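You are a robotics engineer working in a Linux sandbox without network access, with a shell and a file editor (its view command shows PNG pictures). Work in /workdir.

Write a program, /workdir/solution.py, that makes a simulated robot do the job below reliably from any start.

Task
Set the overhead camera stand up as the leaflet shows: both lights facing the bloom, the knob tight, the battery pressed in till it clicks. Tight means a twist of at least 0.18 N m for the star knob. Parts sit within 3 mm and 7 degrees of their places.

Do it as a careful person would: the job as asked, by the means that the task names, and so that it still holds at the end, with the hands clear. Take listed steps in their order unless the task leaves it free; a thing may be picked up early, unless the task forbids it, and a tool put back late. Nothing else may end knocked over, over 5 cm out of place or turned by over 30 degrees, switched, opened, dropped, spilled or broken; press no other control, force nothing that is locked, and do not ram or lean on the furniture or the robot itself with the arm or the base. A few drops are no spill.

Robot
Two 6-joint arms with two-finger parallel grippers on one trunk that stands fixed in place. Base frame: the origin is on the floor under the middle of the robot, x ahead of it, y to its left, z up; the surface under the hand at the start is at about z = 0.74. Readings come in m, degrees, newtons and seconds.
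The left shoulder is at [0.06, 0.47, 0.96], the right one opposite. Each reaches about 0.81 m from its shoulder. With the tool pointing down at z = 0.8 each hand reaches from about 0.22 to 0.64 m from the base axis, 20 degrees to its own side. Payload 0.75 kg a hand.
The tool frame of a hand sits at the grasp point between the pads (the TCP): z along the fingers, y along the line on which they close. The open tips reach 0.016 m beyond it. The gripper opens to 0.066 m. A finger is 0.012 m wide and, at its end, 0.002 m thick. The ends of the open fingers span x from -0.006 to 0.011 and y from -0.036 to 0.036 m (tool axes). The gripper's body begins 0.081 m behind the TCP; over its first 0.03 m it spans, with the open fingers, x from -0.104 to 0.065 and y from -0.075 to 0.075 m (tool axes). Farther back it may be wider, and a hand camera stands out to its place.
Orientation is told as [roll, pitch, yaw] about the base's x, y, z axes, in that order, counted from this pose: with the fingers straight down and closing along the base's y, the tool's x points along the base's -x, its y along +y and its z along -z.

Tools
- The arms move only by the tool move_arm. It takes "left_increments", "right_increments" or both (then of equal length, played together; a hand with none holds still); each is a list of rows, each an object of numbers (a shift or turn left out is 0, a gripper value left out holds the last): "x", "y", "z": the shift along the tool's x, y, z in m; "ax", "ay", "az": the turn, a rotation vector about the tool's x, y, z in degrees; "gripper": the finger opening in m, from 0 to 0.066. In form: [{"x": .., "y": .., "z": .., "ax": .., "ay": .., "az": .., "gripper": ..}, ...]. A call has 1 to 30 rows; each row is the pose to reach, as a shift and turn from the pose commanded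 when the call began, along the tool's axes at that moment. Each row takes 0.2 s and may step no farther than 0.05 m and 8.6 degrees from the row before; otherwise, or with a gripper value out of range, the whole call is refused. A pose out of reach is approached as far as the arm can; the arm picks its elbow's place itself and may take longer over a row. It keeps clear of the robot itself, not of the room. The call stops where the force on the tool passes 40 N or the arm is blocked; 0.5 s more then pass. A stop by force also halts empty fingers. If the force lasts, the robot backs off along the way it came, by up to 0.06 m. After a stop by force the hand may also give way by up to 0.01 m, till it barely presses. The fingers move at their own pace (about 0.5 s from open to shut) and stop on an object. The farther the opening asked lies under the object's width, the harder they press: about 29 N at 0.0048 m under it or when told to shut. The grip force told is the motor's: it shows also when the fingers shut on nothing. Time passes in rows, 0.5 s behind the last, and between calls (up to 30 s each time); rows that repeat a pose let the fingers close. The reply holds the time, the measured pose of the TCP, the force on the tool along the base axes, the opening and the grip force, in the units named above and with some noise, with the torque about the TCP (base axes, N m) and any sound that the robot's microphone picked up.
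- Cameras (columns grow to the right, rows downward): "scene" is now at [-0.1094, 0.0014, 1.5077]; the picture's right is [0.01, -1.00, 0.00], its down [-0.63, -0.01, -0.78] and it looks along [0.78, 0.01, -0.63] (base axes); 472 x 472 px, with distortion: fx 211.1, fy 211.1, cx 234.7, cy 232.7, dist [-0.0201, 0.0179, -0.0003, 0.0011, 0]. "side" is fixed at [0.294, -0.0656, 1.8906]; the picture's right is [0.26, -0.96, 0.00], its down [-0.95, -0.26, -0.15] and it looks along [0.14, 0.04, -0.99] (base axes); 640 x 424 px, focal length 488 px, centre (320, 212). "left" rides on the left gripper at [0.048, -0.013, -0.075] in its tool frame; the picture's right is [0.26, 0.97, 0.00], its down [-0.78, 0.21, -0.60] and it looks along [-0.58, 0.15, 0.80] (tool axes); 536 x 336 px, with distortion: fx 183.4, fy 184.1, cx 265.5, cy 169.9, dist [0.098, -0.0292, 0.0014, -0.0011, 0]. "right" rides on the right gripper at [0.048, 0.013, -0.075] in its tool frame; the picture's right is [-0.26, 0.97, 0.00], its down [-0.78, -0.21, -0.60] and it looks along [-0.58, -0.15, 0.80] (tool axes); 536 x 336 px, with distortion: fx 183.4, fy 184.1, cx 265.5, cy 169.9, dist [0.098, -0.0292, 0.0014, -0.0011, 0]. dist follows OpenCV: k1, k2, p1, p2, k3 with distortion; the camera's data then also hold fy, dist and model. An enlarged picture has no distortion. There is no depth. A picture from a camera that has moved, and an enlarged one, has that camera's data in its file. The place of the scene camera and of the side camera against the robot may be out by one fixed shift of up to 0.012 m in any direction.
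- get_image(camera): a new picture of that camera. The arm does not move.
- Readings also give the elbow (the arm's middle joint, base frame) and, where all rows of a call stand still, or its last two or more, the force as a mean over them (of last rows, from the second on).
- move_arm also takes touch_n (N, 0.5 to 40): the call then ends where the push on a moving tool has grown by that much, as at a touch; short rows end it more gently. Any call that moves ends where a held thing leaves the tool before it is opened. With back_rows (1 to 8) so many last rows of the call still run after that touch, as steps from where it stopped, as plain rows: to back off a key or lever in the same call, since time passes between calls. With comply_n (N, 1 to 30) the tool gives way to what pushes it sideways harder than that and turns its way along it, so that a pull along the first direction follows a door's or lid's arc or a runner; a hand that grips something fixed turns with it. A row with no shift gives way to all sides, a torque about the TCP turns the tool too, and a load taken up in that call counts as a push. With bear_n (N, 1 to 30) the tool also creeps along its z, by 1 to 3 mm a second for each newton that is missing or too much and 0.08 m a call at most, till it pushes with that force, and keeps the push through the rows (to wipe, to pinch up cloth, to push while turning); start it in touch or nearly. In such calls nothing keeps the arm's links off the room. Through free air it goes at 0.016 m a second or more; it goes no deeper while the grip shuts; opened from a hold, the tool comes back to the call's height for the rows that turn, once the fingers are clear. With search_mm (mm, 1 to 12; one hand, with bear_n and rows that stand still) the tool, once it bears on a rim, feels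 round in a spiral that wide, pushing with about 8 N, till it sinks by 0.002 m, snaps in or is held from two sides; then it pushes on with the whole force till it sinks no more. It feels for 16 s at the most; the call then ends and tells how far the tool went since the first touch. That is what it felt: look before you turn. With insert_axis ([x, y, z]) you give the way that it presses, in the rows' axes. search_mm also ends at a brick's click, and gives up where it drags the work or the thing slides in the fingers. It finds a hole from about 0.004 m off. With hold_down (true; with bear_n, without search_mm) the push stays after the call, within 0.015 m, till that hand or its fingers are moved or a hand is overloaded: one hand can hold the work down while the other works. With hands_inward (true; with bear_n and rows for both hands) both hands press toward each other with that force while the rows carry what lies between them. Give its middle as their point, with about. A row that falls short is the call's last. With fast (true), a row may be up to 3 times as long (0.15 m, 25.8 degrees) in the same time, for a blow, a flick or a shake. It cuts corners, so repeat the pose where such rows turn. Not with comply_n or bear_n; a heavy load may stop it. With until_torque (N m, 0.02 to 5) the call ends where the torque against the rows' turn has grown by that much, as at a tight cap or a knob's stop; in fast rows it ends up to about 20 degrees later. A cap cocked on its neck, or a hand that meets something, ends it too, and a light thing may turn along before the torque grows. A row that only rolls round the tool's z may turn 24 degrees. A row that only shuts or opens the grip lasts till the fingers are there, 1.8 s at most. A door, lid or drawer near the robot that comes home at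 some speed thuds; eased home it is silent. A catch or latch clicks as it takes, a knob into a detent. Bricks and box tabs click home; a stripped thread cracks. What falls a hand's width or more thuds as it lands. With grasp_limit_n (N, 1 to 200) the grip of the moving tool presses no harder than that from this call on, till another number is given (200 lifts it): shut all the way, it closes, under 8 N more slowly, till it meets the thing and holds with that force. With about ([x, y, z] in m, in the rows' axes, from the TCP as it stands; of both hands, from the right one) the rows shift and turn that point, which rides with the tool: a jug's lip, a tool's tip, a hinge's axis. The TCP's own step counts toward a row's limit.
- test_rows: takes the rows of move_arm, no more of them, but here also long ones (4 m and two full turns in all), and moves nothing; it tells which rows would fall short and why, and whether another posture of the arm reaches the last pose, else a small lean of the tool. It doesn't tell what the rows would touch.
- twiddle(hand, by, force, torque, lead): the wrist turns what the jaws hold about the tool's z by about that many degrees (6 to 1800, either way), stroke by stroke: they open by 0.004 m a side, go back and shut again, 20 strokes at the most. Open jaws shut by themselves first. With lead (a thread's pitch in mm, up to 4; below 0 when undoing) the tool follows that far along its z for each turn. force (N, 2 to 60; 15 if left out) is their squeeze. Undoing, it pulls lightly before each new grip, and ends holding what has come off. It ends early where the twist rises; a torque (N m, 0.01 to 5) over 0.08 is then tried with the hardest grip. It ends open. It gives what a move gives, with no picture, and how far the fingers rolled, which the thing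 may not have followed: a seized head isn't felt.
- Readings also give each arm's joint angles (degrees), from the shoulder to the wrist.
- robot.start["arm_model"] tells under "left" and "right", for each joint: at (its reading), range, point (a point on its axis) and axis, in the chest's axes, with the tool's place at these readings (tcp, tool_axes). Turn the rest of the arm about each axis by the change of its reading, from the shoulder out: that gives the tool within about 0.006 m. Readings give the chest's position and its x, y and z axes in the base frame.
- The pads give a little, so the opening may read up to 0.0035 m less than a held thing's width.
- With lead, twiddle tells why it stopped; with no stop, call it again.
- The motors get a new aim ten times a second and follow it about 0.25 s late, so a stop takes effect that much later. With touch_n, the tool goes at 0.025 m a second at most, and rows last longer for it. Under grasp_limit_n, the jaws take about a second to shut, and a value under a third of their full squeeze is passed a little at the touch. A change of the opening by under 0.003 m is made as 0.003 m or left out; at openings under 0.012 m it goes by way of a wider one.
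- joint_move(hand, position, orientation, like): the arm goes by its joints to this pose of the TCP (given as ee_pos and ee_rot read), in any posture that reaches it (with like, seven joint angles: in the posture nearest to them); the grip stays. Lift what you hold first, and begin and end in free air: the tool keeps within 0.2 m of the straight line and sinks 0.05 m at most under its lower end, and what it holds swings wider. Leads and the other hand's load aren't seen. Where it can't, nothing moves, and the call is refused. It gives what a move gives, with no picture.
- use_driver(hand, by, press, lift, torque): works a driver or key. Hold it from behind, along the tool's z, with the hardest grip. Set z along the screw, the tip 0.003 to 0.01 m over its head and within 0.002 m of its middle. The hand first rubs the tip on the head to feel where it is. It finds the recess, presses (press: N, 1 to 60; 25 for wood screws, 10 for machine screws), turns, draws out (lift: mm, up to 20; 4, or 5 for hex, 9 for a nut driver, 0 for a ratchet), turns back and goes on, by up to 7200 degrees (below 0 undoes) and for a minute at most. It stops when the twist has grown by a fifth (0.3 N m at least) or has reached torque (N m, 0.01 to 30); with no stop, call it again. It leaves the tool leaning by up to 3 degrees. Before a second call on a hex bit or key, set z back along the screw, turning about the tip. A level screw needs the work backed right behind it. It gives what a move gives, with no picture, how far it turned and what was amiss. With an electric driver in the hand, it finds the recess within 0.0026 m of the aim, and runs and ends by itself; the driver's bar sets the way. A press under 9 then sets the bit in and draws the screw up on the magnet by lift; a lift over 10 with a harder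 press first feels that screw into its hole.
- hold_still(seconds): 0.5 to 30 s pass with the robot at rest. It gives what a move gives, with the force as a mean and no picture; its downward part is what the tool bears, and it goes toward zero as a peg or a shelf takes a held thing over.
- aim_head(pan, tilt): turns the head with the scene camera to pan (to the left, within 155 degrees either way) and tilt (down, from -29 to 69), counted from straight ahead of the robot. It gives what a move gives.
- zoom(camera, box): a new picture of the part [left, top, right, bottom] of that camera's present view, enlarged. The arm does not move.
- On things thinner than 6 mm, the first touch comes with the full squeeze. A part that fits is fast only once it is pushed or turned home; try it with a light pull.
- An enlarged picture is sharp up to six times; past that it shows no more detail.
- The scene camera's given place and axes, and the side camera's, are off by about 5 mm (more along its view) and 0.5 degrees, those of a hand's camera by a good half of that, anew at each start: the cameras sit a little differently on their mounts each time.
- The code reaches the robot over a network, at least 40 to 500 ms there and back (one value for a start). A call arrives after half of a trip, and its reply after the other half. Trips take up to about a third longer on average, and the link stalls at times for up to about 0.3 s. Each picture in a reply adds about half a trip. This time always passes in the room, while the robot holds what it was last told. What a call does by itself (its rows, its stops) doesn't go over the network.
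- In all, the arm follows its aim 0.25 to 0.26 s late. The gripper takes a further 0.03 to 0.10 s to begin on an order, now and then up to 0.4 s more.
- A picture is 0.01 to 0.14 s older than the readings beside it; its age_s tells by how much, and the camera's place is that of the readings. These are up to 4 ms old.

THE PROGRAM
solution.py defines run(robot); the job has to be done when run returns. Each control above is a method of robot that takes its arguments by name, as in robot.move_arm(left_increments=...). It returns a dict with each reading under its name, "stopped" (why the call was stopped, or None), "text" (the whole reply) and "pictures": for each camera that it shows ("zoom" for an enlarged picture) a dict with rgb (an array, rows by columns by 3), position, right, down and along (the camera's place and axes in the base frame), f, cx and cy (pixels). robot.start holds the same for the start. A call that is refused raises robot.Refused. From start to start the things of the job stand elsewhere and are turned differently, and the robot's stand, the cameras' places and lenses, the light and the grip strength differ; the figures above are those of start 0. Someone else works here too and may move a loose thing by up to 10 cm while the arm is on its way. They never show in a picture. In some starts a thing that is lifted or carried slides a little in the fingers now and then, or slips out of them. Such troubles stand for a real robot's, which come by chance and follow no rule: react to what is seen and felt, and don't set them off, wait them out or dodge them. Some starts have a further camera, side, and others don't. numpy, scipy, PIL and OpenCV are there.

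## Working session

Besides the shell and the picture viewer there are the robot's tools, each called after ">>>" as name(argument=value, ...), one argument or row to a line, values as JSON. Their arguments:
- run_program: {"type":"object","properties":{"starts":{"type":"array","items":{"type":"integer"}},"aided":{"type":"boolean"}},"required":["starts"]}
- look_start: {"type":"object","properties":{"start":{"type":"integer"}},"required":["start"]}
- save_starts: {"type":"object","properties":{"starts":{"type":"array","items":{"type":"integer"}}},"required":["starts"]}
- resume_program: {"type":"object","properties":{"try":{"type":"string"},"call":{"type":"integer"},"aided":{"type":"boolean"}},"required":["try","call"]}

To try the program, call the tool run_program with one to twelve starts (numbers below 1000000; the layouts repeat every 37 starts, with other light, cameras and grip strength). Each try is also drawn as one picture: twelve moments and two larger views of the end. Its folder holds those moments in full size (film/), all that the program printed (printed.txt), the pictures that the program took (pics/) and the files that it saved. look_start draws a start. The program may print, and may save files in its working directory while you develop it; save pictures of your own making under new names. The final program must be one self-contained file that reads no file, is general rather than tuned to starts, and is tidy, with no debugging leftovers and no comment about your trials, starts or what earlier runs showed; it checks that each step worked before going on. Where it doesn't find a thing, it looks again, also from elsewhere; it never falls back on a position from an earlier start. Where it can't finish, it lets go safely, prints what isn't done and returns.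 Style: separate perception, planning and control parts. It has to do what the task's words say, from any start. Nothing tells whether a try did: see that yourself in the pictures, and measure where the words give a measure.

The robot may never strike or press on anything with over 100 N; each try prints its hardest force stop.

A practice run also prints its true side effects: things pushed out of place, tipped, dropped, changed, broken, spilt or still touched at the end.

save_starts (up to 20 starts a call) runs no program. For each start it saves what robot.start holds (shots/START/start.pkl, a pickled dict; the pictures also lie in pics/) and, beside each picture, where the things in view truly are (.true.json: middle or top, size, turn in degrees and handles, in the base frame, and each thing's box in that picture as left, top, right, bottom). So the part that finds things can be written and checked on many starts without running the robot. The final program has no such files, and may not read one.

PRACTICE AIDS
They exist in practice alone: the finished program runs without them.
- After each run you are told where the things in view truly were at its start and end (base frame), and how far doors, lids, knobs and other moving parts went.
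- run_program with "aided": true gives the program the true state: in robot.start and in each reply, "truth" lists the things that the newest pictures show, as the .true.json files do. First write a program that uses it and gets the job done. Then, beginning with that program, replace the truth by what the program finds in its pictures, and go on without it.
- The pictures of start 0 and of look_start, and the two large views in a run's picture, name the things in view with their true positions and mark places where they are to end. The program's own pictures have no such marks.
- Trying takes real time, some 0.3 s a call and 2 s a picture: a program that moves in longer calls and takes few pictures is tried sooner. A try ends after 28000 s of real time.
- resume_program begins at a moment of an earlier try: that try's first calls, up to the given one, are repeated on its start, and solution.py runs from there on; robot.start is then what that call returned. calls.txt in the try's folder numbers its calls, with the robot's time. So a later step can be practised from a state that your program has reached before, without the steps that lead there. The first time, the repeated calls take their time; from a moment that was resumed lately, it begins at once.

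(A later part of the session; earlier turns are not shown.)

```bash
cd /workdir && ls -la . src dev runs && wc -l src/*.py dev/*.py
```

```text
.:
total 48
drwxr-xr-x  8 agent agent 4096 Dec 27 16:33 .
drwxr-xr-x 22 root  root  4096 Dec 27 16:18 ..
drwxr-xr-x  3 agent agent 4096 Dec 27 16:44 dev
drwxr-xr-x  2 agent agent 4096 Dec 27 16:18 pics
drwxr-xr-x 14 agent agent 4096 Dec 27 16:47 runs
drwxr-xr-x 57 agent agent 4096 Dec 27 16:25 shots
-rw-r--r--  1 agent agent 4688 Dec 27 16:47 solution.py
drwxr-xr-x  2 agent agent 4096 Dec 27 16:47 src
drwxr-xr-x  3 agent agent 4096 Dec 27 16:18 start0
-rw-r--r--  1 agent agent 1022 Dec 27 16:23 tab.py

dev:
total 64
drwxr-xr-x 3 agent agent 4096 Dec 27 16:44 .
drwxr-xr-x 8 agent agent 4096 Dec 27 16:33 ..
drwxr-xr-x 2 agent agent 4096 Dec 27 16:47 __pycache__
-rw-r--r-- 1 agent agent  527 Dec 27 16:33 core.py
-rw-r--r-- 1 agent agent 3966 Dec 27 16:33 fitdims.py
-rw-r--r-- 1 agent agent 1072 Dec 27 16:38 fr.py
-rw-r--r-- 1 agent agent 1673 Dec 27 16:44 fr2.py
-rw-r--r-- 1 agent agent  904 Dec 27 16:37 hid.py
-rw-r--r-- 1 agent agent  383 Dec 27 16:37 hid2.py
-rw-r--r-- 1 agent agent 3036 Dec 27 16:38 hid3.py
-rw-r--r-- 1 agent agent 2958 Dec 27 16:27 kin.py
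-rw-r--r-- 1 agent agent  442 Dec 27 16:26 mini.py
-rw-r--r-- 1 agent agent  810 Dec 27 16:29 mont.py
-rw-r--r-- 1 agent agent 3387 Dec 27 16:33 param_models.py
-rw-r--r-- 1 agent agent  491 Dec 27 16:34 rec.py
-rw-r--r-- 1 agent agent 1390 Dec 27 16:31 rect.py

runs:
total 56
drwxr-xr-x 14 agent agent 4096 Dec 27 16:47 .
drwxr-xr-x  8 agent agent 4096 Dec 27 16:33 ..
drwxr-xr-x  4 agent agent 4096 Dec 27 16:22 003_start0
drwxr-xr-x  4 agent agent 4096 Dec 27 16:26 005_start29
drwxr-xr-x  4 agent agent 4096 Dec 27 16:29 006_start10
drwxr-xr-x  4 agent agent 4096 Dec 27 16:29 006_start29
drwxr-xr-x  4 agent agent 4096 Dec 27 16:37 007_start18
drwxr-xr-x  4 agent agent 4096 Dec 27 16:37 007_start55
drwxr-xr-x  4 agent agent 4096 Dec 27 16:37 007_start9
drwxr-xr-x  4 agent agent 4096 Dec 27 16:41 008_start22
drwxr-xr-x  4 agent agent 4096 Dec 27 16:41 008_start34
drwxr-xr-x  4 agent agent 4096 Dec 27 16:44 009_start22
drwxr-xr-x  4 agent agent 4096 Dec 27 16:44 009_start34
drwxr-xr-x  4 agent agent 4096 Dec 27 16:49 010_start9

src:
total 52
drwxr-xr-x 2 agent agent 4096 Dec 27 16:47 .
drwxr-xr-x 8 agent agent 4096 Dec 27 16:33 ..
-rw-r--r-- 1 agent agent 2326 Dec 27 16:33 a_geometry.py
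-rw-r--r-- 1 agent agent 8934 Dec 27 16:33 b_shapes.py
-rw-r--r-- 1 agent agent 3375 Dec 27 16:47 c_kit.py
-rw-r--r-- 1 agent agent 6659 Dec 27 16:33 d_vision.py
-rw-r--r-- 1 agent agent 6481 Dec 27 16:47 f_arm_model.py
-rw-r--r-- 1 agent agent 6665 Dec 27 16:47 h_control.py
   91 src/a_geometry.py
  168 src/b_shapes.py
   82 src/c_kit.py
  137 src/d_vision.py
  131 src/f_arm_model.py
  133 src/h_control.py
   12 dev/core.py
   71 dev/fitdims.py
   20 dev/fr.py
   29 dev/fr2.py
   17 dev/hid.py
    9 dev/hid2.py
   48 dev/hid3.py
   50 dev/kin.py
    7 dev/mini.py
   14 dev/mont.py
   44 dev/param_models.py
   12 dev/rec.py
   19 dev/rect.py
 1094 total
```

```bash
cd /workdir && cat src/a_geometry.py src/b_shapes.py src/c_kit.py
```

```text
"""Sets up the overhead camera stand: finds every part, turns it upright if need be, and fits it in the leaflet's order."""
import itertools
from dataclasses import dataclass, field

import cv2
import numpy as np
from scipy.spatial import ConvexHull
from scipy.spatial.transform import Rotation

# ======================================================================================================================
# Geometry: poses are 4 x 4 matrices, lengths are metres
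# ======================================================================================================================

MM = 0.001
DEG = np.pi / 180
EX, EY, EZ = np.eye(3)
inv = np.linalg.inv
norm = np.linalg.norm


def unit(v):
    return v / np.maximum(norm(v, axis=-1, keepdims=True), 1e-12)


def rot(vector):
    return cv2.Rodrigues(np.asarray(vector, float))[0]


def rotvec(R):
    return Rotation.from_matrix(R[:3, :3]).as_rotvec()


def rx(a):
    c, s = np.cos(a), np.sin(a)
    return np.array([[1, 0, 0], [0, c, -s], [0, s, c]])


def ry(a):
    c, s = np.cos(a), np.sin(a)
    return np.array([[c, 0, s], [0, 1, 0], [-s, 0, c]])


def rz(a):
    c, s = np.cos(a), np.sin(a)
    return np.array([[c, -s, 0], [s, c, 0], [0, 0, 1]])


def frame(R=None, p=(0, 0, 0)):
    T = np.eye(4)
    if R is not None:
        T[:3, :3] = R
    T[:3, 3] = p
    return T


def apply(T, points):
    return points @ T[:3, :3].T + T[:3, 3]


def moved(T, shift):
    return frame(T[:3, :3], T[:3, 3] + shift)


def nudged(T, step):
    """T shifted by step[:3] and turned about its own origin by step[3:], both along the outer axes."""
    return frame(rot(step[3:]) @ T[:3, :3], T[:3, 3] + step[:3])


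def offset(A, B):
    """The step that nudges A onto B."""
    return np.r_[B[:3, 3] - A[:3, 3], rotvec(B[:3, :3] @ A[:3, :3].T)]


def swing(a, b):
    """The least rotation that takes direction a to direction b."""
    axis = np.cross(a, b)
    if norm(axis) < 1e-9 and a @ b < 0:
        return rot(np.pi * unit(np.cross(a, EX if abs(a[0]) < 0.9 else EY)))
    return rot(unit(axis) * np.arctan2(norm(axis), a @ b))


def angle(a, b):
    return np.arctan2(norm(np.cross(a, b)), a @ b)


def heading(T):
    return np.arctan2(T[1, 0] - T[0, 1], T[0, 0] + T[1, 1])


def wrap(a, period=2 * np.pi):
    return (a + period / 2) % period - period / 2


# ======================================================================================================================
# Shapes: the kit as convex solids and the lines that show on them (dimensions in mm)
# ======================================================================================================================

class Solid:
    """A convex body with one colour."""

    def __init__(self, corners, colour):
        self.corners, self.colour = np.asarray(corners, float), colour
        self.hull = ConvexHull(self.corners)
        planes = self.hull.equations
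        self.planes = planes[np.unique(planes.round(6), axis=0, return_index=True)[1]]
        self.middle = (self.corners.min(0) + self.corners.max(0)) / 2
        self.radius = norm(self.corners - self.middle, axis=1).max()

    def distance(self, points):
        """Negative inside; outside, never more than the true distance."""
        return (points @ self.planes[:, :3].T + self.planes[:, 3]).max(-1)

    def hides(self, eye, points, slack):
        """Which of the points cannot be seen from the eye, with the solid shrunk by the slack."""
        at_eye = self.planes[:, :3] @ eye + self.planes[:, 3] + slack
        at_point = points @ self.planes[:, :3].T + self.planes[:, 3] + slack
        rate = at_point - at_eye
        crossing = -at_eye / np.where(np.abs(rate) < 1e-12, 1e-12, rate)
        enter = np.where(rate < 0, crossing, 0).max(1)
        leave = np.where(rate >= 0, crossing, 1).min(1)
        return np.maximum(enter, 0) < np.minimum(leave, 1)


class Shape:
    """A rigid thing: solids, sharp edges, round flanks whose outline depends on the view, and coloured patches."""

    def __init__(self, spacing=2.0):
        self.spacing = spacing * MM
        self.solids, self.flanks, self.patches = [], [], []
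        self.edge_points, self.edge_tangents = np.zeros((0, 3)), np.zeros((0, 3))

    def _edge(self, points, tangents):
        self.edge_points = np.vstack([self.edge_points, points])
        self.edge_tangents = np.vstack([self.edge_tangents, np.broadcast_to(tangents, points.shape)])
        return self

    def _fractions(self, length, least):
        count = max(least, int(round(length / self.spacing)))
        return (np.arange(count)[:, None] + 0.5) / count

    def line(self, a, b):
        a, b = np.array(a) * MM, np.array(b) * MM
        return self._edge(a + self._fractions(norm(b - a), 2) * (b - a), unit(b - a))

    def loop(self, corners):
        for a, b in zip(corners, np.roll(corners, -1, axis=0)):
            self.line(a, b)
        return self

    def rectangle(self, size, z, at=(0, 0)):
        signs = ((1, 1), (-1, 1), (-1, -1), (1, -1))
        return self.loop([(at[0] + i * size[0] / 2, at[1] + j * size[1] / 2, z) for i, j in signs])

    def circle(self, diameter, z, at=(0, 0)):
        a = 2 * np.pi * self._fractions(np.pi * diameter * MM, 12)
        out = np.hstack([np.cos(a), np.sin(a), 0 * a])
        return self._edge((out * diameter / 2 + (*at, z)) * MM, np.cross(EZ, out))

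    def prism(self, outline, heights, colour, foot=True):
        low, high = ([(x, y, z) for x, y in outline] for z in heights)
        self.solids.append(Solid(np.array(low + high) * MM, colour))
        for a, b in zip(low, high):
            self.line(a, b)
        return self.loop(high).loop(low) if foot else self.loop(high)

    def box(self, size, heights, colour, at=(0, 0), foot=True):
        signs = ((1, 1), (-1, 1), (-1, -1), (1, -1))
        return self.prism([(at[0] + i * size[0] / 2, at[1] + j * size[1] / 2) for i, j in signs], heights, colour, foot)

    def turned(self, profile, colour, at=(0, 0), rims=(0, -1)):
        """A convex body of revolution about z from (diameter, z) pairs; rims says which of them show as circles."""
        a = np.arange(20) * np.pi / 10
        self.solids.append(Solid([np.array([at[0] + d / 2 * np.cos(t), at[1] + d / 2 * np.sin(t), z]) * MM
                                  for d, z in profile for t in a], colour))
        for (d0, z0), (d1, z1) in zip(profile, profile[1:]):
            self.flanks.append(np.array([*at, d0 / 2, z0, d1 / 2, z1]) * MM)
        for i in rims:
            self.circle(*profile[i], at)
        return self

    def cylinder(self, diameter, heights, colour, at=(0, 0), rims=(0, -1)):
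        return self.turned([(diameter, z) for z in heights], colour, at, rims)

    def soft_box(self, size, heights, radius, colour):
        """A box with rounded edges: only its outline is sharp."""
        half = np.array([size[0] / 2, size[1] / 2, (heights[1] - heights[0]) / 2]) - radius
        middle = np.array([0, 0, np.mean(heights)])
        signs = np.array(list(itertools.product((-1, 1), repeat=3)))
        bulges = np.vstack([np.eye(3), unit(1 - np.eye(3))])
        self.solids.append(Solid([(middle + s * (half + radius * b)) * MM for s in signs for b in bulges], colour))
        self.soft = (middle * MM, half * MM, radius * MM)
        return self

    def patch(self, low, high, colour):
        """The surface within this box has a colour of its own."""
        self.patches.append((np.array(low) * MM, np.array(high) * MM, colour))
        return self

    soft = None

    def edges(self, eye):
        """Points and directions of all lines that may show from the eye (given in the shape's frame)."""
        points, tangents = [self.edge_points], [self.edge_tangents]
        for x, y, r0, z0, r1, z1 in self.flanks:
            away = np.hypot(eye[0] - x, eye[1] - y)
            cosine = (r0 + (r1 - r0) * (eye[2] - z0) / (z1 - z0)) / max(away, 1e-9)
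            for side in (-1, 1) if abs(cosine) < 1 else ():
                a = np.arctan2(eye[1] - y, eye[0] - x) + side * np.arccos(cosine)
                low, high = (np.array([x + r * np.cos(a), y + r * np.sin(a), z]) for r, z in ((r0, z0), (r1, z1)))
                points.append(low + self._fractions(norm(high - low), 1) * (high - low))
                tangents.append(np.broadcast_to(unit(high - low), points[-1].shape))
        if self.soft:
            middle, half, radius = self.soft
            for axis, i, j in itertools.product(range(3), (-1, 1), (-1, 1)):
                along, corner = np.eye(3)[axis], np.roll([0, i, j], axis)
                centre = middle + corner * half
                out = unit(np.cross(along, eye - centre))
                out = out * np.sign(out @ corner)
                if (out * corner).min() >= 0:
                    points.append(centre + radius * out + (2 * self._fractions(2 * half[axis], 2) - 1) * half * along)
                    tangents.append(np.broadcast_to(along, points[-1].shape))
        return np.vstack(points), np.vstack(tangents)

    def hides(self, eye, points, slack=0.15 * MM):
        hidden = np.zeros(len(points), bool)
        rays = points - eye
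        lengths = np.maximum((rays * rays).sum(1), 1e-12)
        for solid in self.solids:
            reach = np.clip(rays @ (solid.middle - eye) / lengths, 0, 1)
            near = ~hidden & (norm(eye + reach[:, None] * rays - solid.middle, axis=1) < solid.radius)
            if near.any():
                hidden[near] = solid.hides(eye, points[near], slack)
        return hidden

    def distance(self, points):
        return np.min([solid.distance(points) for solid in self.solids], axis=0)

    def finish(self, samples=500):
        """Spreads sample points, with normals, areas and colours, evenly over the outer surface."""
        self.corners = np.vstack([solid.corners for solid in self.solids])
        self.corners = self.corners[ConvexHull(self.corners).vertices]
        self.middle = (self.corners.min(0) + self.corners.max(0)) / 2
        self.radius = norm(self.corners - self.middle, axis=1).max()
        faces = np.vstack([solid.corners[solid.hull.simplices] for solid in self.solids])
        normals = np.vstack([solid.hull.equations[:, :3] for solid in self.solids])
        colours = np.concatenate([[solid.colour] * len(solid.hull.simplices) for solid in self.solids]).astype(object)
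        areas = np.cumsum(norm(np.cross(faces[:, 1] - faces[:, 0], faces[:, 2] - faces[:, 0]), axis=1)) / 2
        index = np.arange(samples) + 0.5
        face = np.searchsorted(areas, index / samples * areas[-1])
        weights = np.outer(index, (0.7548776662, 0.5698402910)) % 1
        weights = np.where(weights.sum(1, keepdims=True) > 1, 1 - weights, weights)
        points = faces[face, 0] + np.einsum('nk,nkd->nd', weights, faces[face, 1:] - faces[face, :1])
        normals, colours = normals[face], colours[face]
        for low, high, colour in self.patches:
            colours[((points >= low - 1e-5) & (points <= high + 1e-5)).all(1)] = colour
        outer = self.distance(points + 0.2 * MM * normals) > 0
        self.skin, self.skin_normals, self.skin_colours = points[outer], normals[outer], colours[outer]
        self.skin_area = areas[-1] / samples
        return self


def base_shape():
    shape = Shape(4).box((250, 190), (0, 10), 'plate', foot=False)
    shape.spacing = 2 * MM
    shape.box((35, 35), (10, 45), 'dark', (0, 65), foot=False).rectangle((21, 21), 45, (0, 65))
    for x in (-96, 96):
        shape.box((23, 31), (10, 26), 'dark', (x, -40), foot=False).rectangle((5, 13), 26, (x, -40))
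    return shape.cylinder(6, (10, 16), 'steel', (0, -40), rims=(1,)).finish(900)


def parts_board_shape():
    shape = Shape(5).box((240, 280), (0, 18), 'board', foot=False)
    shape.spacing = 2.5 * MM
    shape.box((31, 31), (18, 48), 'board', (40, 80), foot=False)
    for at in ((75, -25), (-5, -20)):
        shape.cylinder(5, (18, 26), 'board', at, rims=())
    return shape.finish(900)


def gear_board_shape():
    shape = Shape(5).box((230, 260), (0, 18), 'board', foot=False)
    shape.spacing = 2.5 * MM
    shape.box((39, 25), (18, 26), 'board', (25, 0), foot=False).circle(26, 18, (-55, -65)).circle(8, 18, (70, -75))
    return shape.rectangle((5, 13), 18, (-60, 70)).rectangle((5, 13), 18, (60, 70)).finish(900)


def plinth_shape():
    return Shape(2.5).cylinder(56, (0, 20), 'white').circle(5, 20).finish()


def bloom_shape():
    shape = Shape(1.5).cylinder(4, (0, 13), 'stalk', rims=(0,))
    return shape.turned([(12, 13), (36, 22), (45, 34), (43, 42), (26, 48)], 'petal', rims=()).finish()


def light_shape():
    shape = Shape(1.5).box((4, 12), (0, 14), 'steel').box((14, 20), (14, 18), 'dark')
    shape.cylinder(8, (18, 54), 'steel', rims=()).soft_box((16, 46), (54, 94), 3, 'dark')
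    shape.loop([(8, -20.3, 56.8), (8, 20.3, 56.8), (8, 20.3, 91.2), (8, -20.3, 91.2)])
    return shape.patch((7.9, -20.3, 56.8), (8, 20.3, 91.2), 'led').finish()


def column_shape():
    shape = Shape(3).box((20, 20), (0, 150), 'mirror')
    shape.spacing = 1.5 * MM
    return shape.box((12, 12), (150, 161), 'steel', foot=False).cylinder(6, (161, 175), 'steel', rims=(1,)).finish()


def boom_shape():
    shape = Shape(3).box((48, 205), (0, 12), 'blue')
    shape.spacing = 2 * MM
    for y in (-98.3, -56.7):
        shape.box((48, 4), (12, 18), 'blue', (0, y), foot=False)
    for z in (0, 12):
        shape.circle(25, z, (0, -77.5)).rectangle((13, 13), z, (0, 27.5))
    return shape.circle(7, 12, (0, -24.5)).cylinder(7, (12, 28), 'steel', (0, 83.5), rims=(1,)).finish(700)


def knob_shape():
    corners = [(16.5 * np.cos(a), 16.5 * np.sin(a)) for a in np.arange(6) * np.pi / 3]
    return Shape(1.5).cylinder(24, (0, 14), 'red').circle(6, 0).prism(corners, (14, 27), 'red').finish()


def weight_shape():
    return Shape(2).cylinder(36, (0, 20), 'brass').circle(8, 0).circle(8, 20).finish()


def camera_shape():
    shape = Shape(2).box((52, 36), (14, 46), 'white').cylinder(24, (0, 14), 'dark').rectangle((29, 15), 46)
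    shape.loop([(-20.2, -18, 18), (20.2, -18, 18), (20.2, -18, 42), (-20.2, -18, 42)])
    shape.patch((-20.2, -18, 18), (20.2, -17.9, 42), 'dark').patch((-14.5, -7.5, 45.9), (14.5, 7.5, 46), 'hollow')
    return shape.finish()


def battery_shape():
    return Shape(1.5).box((28, 14), (0, 25), 'teal').box((28, 14), (25, 31), 'dark', foot=False).finish()


def microphone_shape():
    shape = Shape(1.5).turned([(4, 0), (6, 2), (6, 10)], 'steel', rims=(0,)).cylinder(14, (10, 32), 'dark', rims=(0,))
    return shape.turned([(18, 32), (21, 34), (21, 53), (17, 57), (8, 60)], 'dark').finish()
```

```bash
cd /workdir && cat src/d_vision.py src/f_arm_model.py
```

```text
# ======================================================================================================================
# Perception: fitting shapes to the edges in pictures
# ======================================================================================================================

class View:
    """An undistorted picture and the pose of the camera that took it."""

    def __init__(self, rgb, f, cx, cy, pose):
        self.rgb, self.f, self.centre, self.pose = rgb, f, np.array([cx, cy]) - 0.5, pose
        self.size = np.array(rgb.shape[1::-1])
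        self.smooth = cv2.GaussianBlur(np.sqrt(rgb.astype(np.float32) + 12) * 16, (0, 0), 0.8)
        self.blockers = []
        self.colours = None

    @classmethod
    def of(cls, picture):
        axes = np.stack([picture['right'], picture['down'], picture['along']], 1)
        pose = frame(Rotation.from_matrix(axes).as_matrix(), picture['position'])
        return cls(picture['rgb'], picture['f'], picture['cx'], picture['cy'], pose)

    @property
    def eye(self):
        return self.pose[:3, 3]

    def local(self, points):
        return (points - self.eye) @ self.pose[:3, :3]

    def project(self, points):
        p = self.local(points)
        return self.centre + self.f * p[..., :2] / np.maximum(p[..., 2:], 1e-3)

    def ray(self, pixels):
        flat = (np.asarray(pixels, float) - self.centre) / self.f
        return np.concatenate([flat, np.ones_like(flat[..., :1])], -1) @ self.pose[:3, :3].T

    def on_level(self, pixels, z):
        ray = self.ray(pixels)
        return self.eye + ray * ((z - self.eye[2]) / np.minimum(ray[..., 2], -1e-6))[..., None]

    def inside(self, pixels, margin=0):
        return ((pixels >= margin) & (pixels <= self.size - 1 - margin)).all(-1)

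    def hidden(self, points, others):
        """Which points are covered by the (shape, pose) pairs in others or by what rides with the camera."""
        hidden = np.zeros(len(points), bool)
        for shape, pose in list(others) + [(shape, self.pose @ pose) for shape, pose in self.blockers]:
            back = inv(pose)
            hidden[~hidden] = shape.hides(apply(back, self.eye), apply(back, points[~hidden]))
        return hidden


class EdgeMatch:
    """The visible edges of a shape in one view, each with the steps in colour found across it within some reach."""

    def __init__(self, view, shape, pose, others, reach):
        self.view = view
        points, tangents = shape.edges(apply(inv(pose), view.eye))
        world = apply(pose, points)
        pixels = view.project(world)
        along = view.project(world + tangents @ pose[:3, :3].T * 1e-4) - pixels
        depth = view.local(world)[:, 2]
        keep = view.inside(pixels, 3) & (depth > 0.02) & (norm(along, axis=1) * depth > 0.25e-4 * view.f)
        keep[keep] = ~view.hidden(world[keep], [(shape, pose)] + list(others))
        self.points, self.pixels, along = points[keep], pixels[keep], unit(along[keep])
        self.across = along @ [[0, 1], [-1, 0]]
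        self.steps, self.strengths = np.zeros((2, len(self.points), 1))
        if len(self.points):
            self._search(along, int(np.ceil(reach)))

    def _search(self, along, reach, candidates=4):
        places = np.arange(-reach - 2, reach + 3)
        profile = 0
        for side in (-2, 0, 2):
            grid = (self.pixels + side * along)[:, None] + places[:, None] * self.across[:, None]
            profile = profile + cv2.remap(self.view.smooth, grid.astype(np.float32), None, cv2.INTER_LINEAR,
                                          borderMode=cv2.BORDER_REPLICATE) / 3
        change = (profile[:, 2:] - profile[:, :-2]) / 2
        grey = change.mean(2)
        slope = np.sqrt(grey ** 2 + 3 * ((change - grey[..., None]) ** 2).sum(2))
        left, mid, right = slope[:, :-2], slope[:, 1:-1], slope[:, 2:]
        peaks = np.where((mid > left) & (mid >= right), mid, 0)
        fine = places[2:-2] + np.clip((right - left) / (2 * np.maximum(2 * mid - left - right, 1e-6)), -0.5, 0.5)
        best = np.argsort(-peaks, axis=1)[:, :candidates]
        self.steps = np.take_along_axis(fine, best, 1)
        self.strengths = np.clip((np.take_along_axis(peaks, best, 1) - 1.2) / 5, 0, 1)

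    def residuals(self, pose, width):
        """Distances in pixels to the likeliest step for each edge point, and how far each is to be trusted."""
        now = ((self.view.project(apply(pose, self.points)) - self.pixels) * self.across).sum(1)
        errors = self.steps - now[:, None]
        trust = self.strengths * np.exp(-0.5 * (errors / width) ** 2)
        best = trust.argmax(1)[:, None]
        return np.take_along_axis(errors, best, 1)[:, 0], np.take_along_axis(trust, best, 1)[:, 0]

    def jacobian(self, pose):
        """How the edge points move across their edges as the pose is nudged."""
        world = apply(pose, self.points)
        p = self.view.local(world)
        gradient = np.c_[self.across, -(self.across * p[:, :2]).sum(1) / p[:, 2]] * self.view.f / p[:, 2:]
        gradient = gradient @ self.view.pose[:3, :3].T
        return np.c_[gradient, np.cross(world - pose[:3, 3], gradient)]


@dataclass
class Fit:
    pose: np.ndarray
    support: float = 0.0
    count: int = 0
    information: np.ndarray = field(default_factory=lambda: np.zeros((6, 6)))


def spread(shift, turn):
    """The information matrix of a pose known to within these standard deviations."""
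    return np.diag(1 / np.r_[np.broadcast_to(shift, 3), np.broadcast_to(turn, 3)] ** 2)


def fit_edges(views, shape, pose, others=(), widths=(6, 3, 1.5), prior=None, anchor=None):
    """Pulls a shape onto the edges in the views; prior is the information with which the anchor pose holds it back."""
    anchor = pose if anchor is None else anchor
    prior = spread(20 * MM, 20 * DEG) if prior is None else prior
    for width in widths:
        matches = [m for m in (EdgeMatch(view, shape, pose, others, 2.5 * width) for view in views) if len(m.points)]
        if not matches:
            return Fit(pose)
        for _ in range(5):
            information, pull, trusts = np.zeros((6, 6)), prior @ offset(pose, anchor), []
            for match in matches:
                errors, trust = match.residuals(pose, width)
                J = match.jacobian(pose)
                weighted = J.T * trust / (1 + width) ** 2
                information, pull = information + weighted @ J, pull + weighted @ errors
                trusts.append(trust)
            pose = nudged(pose, np.linalg.solve(information + prior, pull))
    trusts = np.concatenate(trusts)
    return Fit(pose, trusts.mean(), len(trusts), information)


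# ======================================================================================================================
# The robot's model: kinematics and calibration
# ======================================================================================================================

HANDS = ('left', 'right')
DOWNWARD = np.diag([-1.0, 1.0, -1.0])
TABLE = 0.74


def other_hand(hand):
    return HANDS[1 - HANDS.index(hand)]


class Chain:
    """One arm's kinematics. Joint angles are radians about z, y, y, x, y, x; the wrist is always kept bent one way."""

    UPPER_ARM, FOREARM, HAND = np.array([0.06, 0, 0.3]), 0.3, 0.2
    TOOL_AXES = np.array([[0.0, 0, 1], [0, 1, 0], [-1, 0, 0]])
    LOW = np.array([-165, -95, 22, -168, 14, -168]) * DEG
    HIGH = np.array([165, 66, 165, 168, 120, 168]) * DEG

    def __init__(self, start, hand):
        model, chest = start['arm_model'][hand], np.array(start['chest position'])
        self.shoulder = chest + model['point'][1]
        self.signs = np.array([-1, 1, 1, -1, 1, -1]) if model['axis'][0][2] < 0 else np.ones(6)
        tool = frame(Rotation.from_matrix(np.array(model['tool_axes']).T).as_matrix(), chest + model['tcp'])
        self.told_mount = inv(tool) @ View.of(start['pictures'][hand]).pose
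        self.mount = self.told_mount
        self.offsets = np.zeros(6)

    def links(self, q):
        """The elbow, the wrist, the forearm's axes and the tool's pose at the given angles."""
        upper = rz(q[0]) @ ry(q[1])
        elbow = self.shoulder + upper @ self.UPPER_ARM
        fore = upper @ ry(q[2] - np.pi / 2) @ rx(q[3])
        wrist = elbow + self.FOREARM * fore[:, 0]
        hand = fore @ ry(q[4]) @ rx(q[5])
        return elbow, wrist, fore, frame(hand @ self.TOOL_AXES, wrist + self.HAND * hand[:, 0])

    def told(self, q):
        """The tool's pose as the robot reckons it."""
        return self.links(q)[3]

    def tool(self, q):
        """The tool's true pose."""
        return self.links(q + self.offsets)[3]

    def jacobian(self, q):
        elbow, wrist, fore, tool = self.links(q)
        side = rz(q[0])[:, 1]
        axes = np.array([EZ, side, side, fore[:, 0], fore[:, 1], tool[:3, 2]])
        points = np.array([self.shoulder, self.shoulder, elbow, wrist, wrist, wrist])
        return np.vstack([np.cross(axes, tool[:3, 3] - points).T, axes.T])

    def solve(self, pose, slack=0.0):
        """The joint readings that truly put the tool at the pose, or None."""
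        wrist = pose[:3, 3] - self.HAND * pose[:3, 2] - self.shoulder
        upper, distance = norm(self.UPPER_ARM), norm(wrist)
        bend = (upper ** 2 + self.FOREARM ** 2 - distance ** 2) / (2 * upper * self.FOREARM)
        if abs(bend) >= 1:
            return None
        crook = np.arctan2(self.UPPER_ARM[0], self.UPPER_ARM[2])
        lift = np.arccos((upper ** 2 + distance ** 2 - self.FOREARM ** 2) / (2 * upper * distance))
        waist = np.arctan2(wrist[1], wrist[0])
        shoulder = np.arctan2(np.hypot(wrist[0], wrist[1]), wrist[2]) - lift - crook
        elbow = np.pi - np.arccos(bend) + crook
        W = (rz(waist) @ ry(shoulder + elbow - np.pi / 2)).T @ pose[:3, :3] @ self.TOOL_AXES.T
        q = np.array([waist, shoulder, elbow, np.arctan2(W[1, 0], -W[2, 0]), np.arccos(np.clip(W[0, 0], -1, 1)),
                      np.arctan2(W[0, 1], W[0, 2])]) - self.offsets
        return q if (q > self.LOW - slack).all() and (q < self.HIGH + slack).all() else None

    def sharpened(self, q, told):
        """Joint angles that agree with the noisy joint readings and with the much steadier reading of the tool."""
        weights = 1 / np.repeat([0.1 * MM, 0.06 * DEG], 3) ** 2
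        for _ in range(2):
            J = self.jacobian(q)
            q = q + np.linalg.solve(J.T * weights @ J + np.eye(6) / (0.15 * DEG) ** 2,
                                    J.T * weights @ offset(self.told(q), told))
        return q


class Calibration:
    """Finds the joint offsets and where the cameras sit, from sightings of the base plate, which lies flat."""

    def __init__(self, chains, base_pose):
        self.chains, self.sightings = chains, []
        self.first_guess = frame(rz(heading(base_pose)), [*base_pose[:2, 3], TABLE])
        self.values = np.zeros(34)
        arm = np.r_[np.array([2, 2, 2, 4, 3, 3]) * DEG, [4 * MM] * 3, [0.3 * DEG] * 3]
        self.spreads = np.r_[arm, arm, [10 * MM] * 3, [0.6 * DEG] * 3, 0.05, 0.05, 3 * MM, 0.2]

    def _unpack(self, values):
        arms = {hand: (values[12 * i:][:6], self.chains[hand].told_mount @ nudged(np.eye(4), values[12 * i + 6:][:6]))
                for i, hand in enumerate(HANDS)}
        return arms, values[24:30], nudged(self.first_guess, np.r_[values[30:33], 0, 0, values[33]])

    @property
    def base_pose(self):
        return self._unpack(self.values)[2]

    def scene_pose(self, told):
        return nudged(told, self.values[24:30])

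    def add(self, camera, source, view, fit):
        """Takes in one sighting; its source is the arm's joint angles, or the told pose of the scene camera."""
        lever = np.eye(6)
        lever[:3, 3:] = np.cross(fit.pose[:3, 3] - view.eye, np.eye(3))
        doubt = 4 * inv(fit.information + spread(0.05, 0.5)) + lever @ inv(spread(0.4 * MM, 0.1 * DEG)) @ lever.T
        self.sightings.append((camera, source, inv(view.pose) @ fit.pose, np.linalg.cholesky(inv(doubt)).T))
        for _ in range(4):
            errors = self._errors(self.values)
            weights = 1 / np.sqrt(1 + (errors ** 2).mean(1, keepdims=True) / 4)
            J = np.array([((self._errors(self.values + 1e-6 * e) - errors) * weights).ravel() / 1e-6
                          for e in np.eye(34)]).T
            prior = np.diag(1 / self.spreads ** 2)
            self.values -= np.linalg.solve(J.T @ J + prior, J.T @ (errors * weights).ravel() + prior @ self.values)
        for hand, (offsets, mount) in self._unpack(self.values)[0].items():
            self.chains[hand].offsets, self.chains[hand].mount = offsets.copy(), mount

    def _errors(self, values):
        arms, scene, base = self._unpack(values)
        errors = []
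        for camera, source, seen, whitening in self.sightings:
            if camera in arms:
                pose = self.chains[camera].told(source + arms[camera][0]) @ arms[camera][1]
            else:
                pose = nudged(source, scene)
            errors.append(whitening @ offset(base, pose @ seen))
        return np.array(errors)
```

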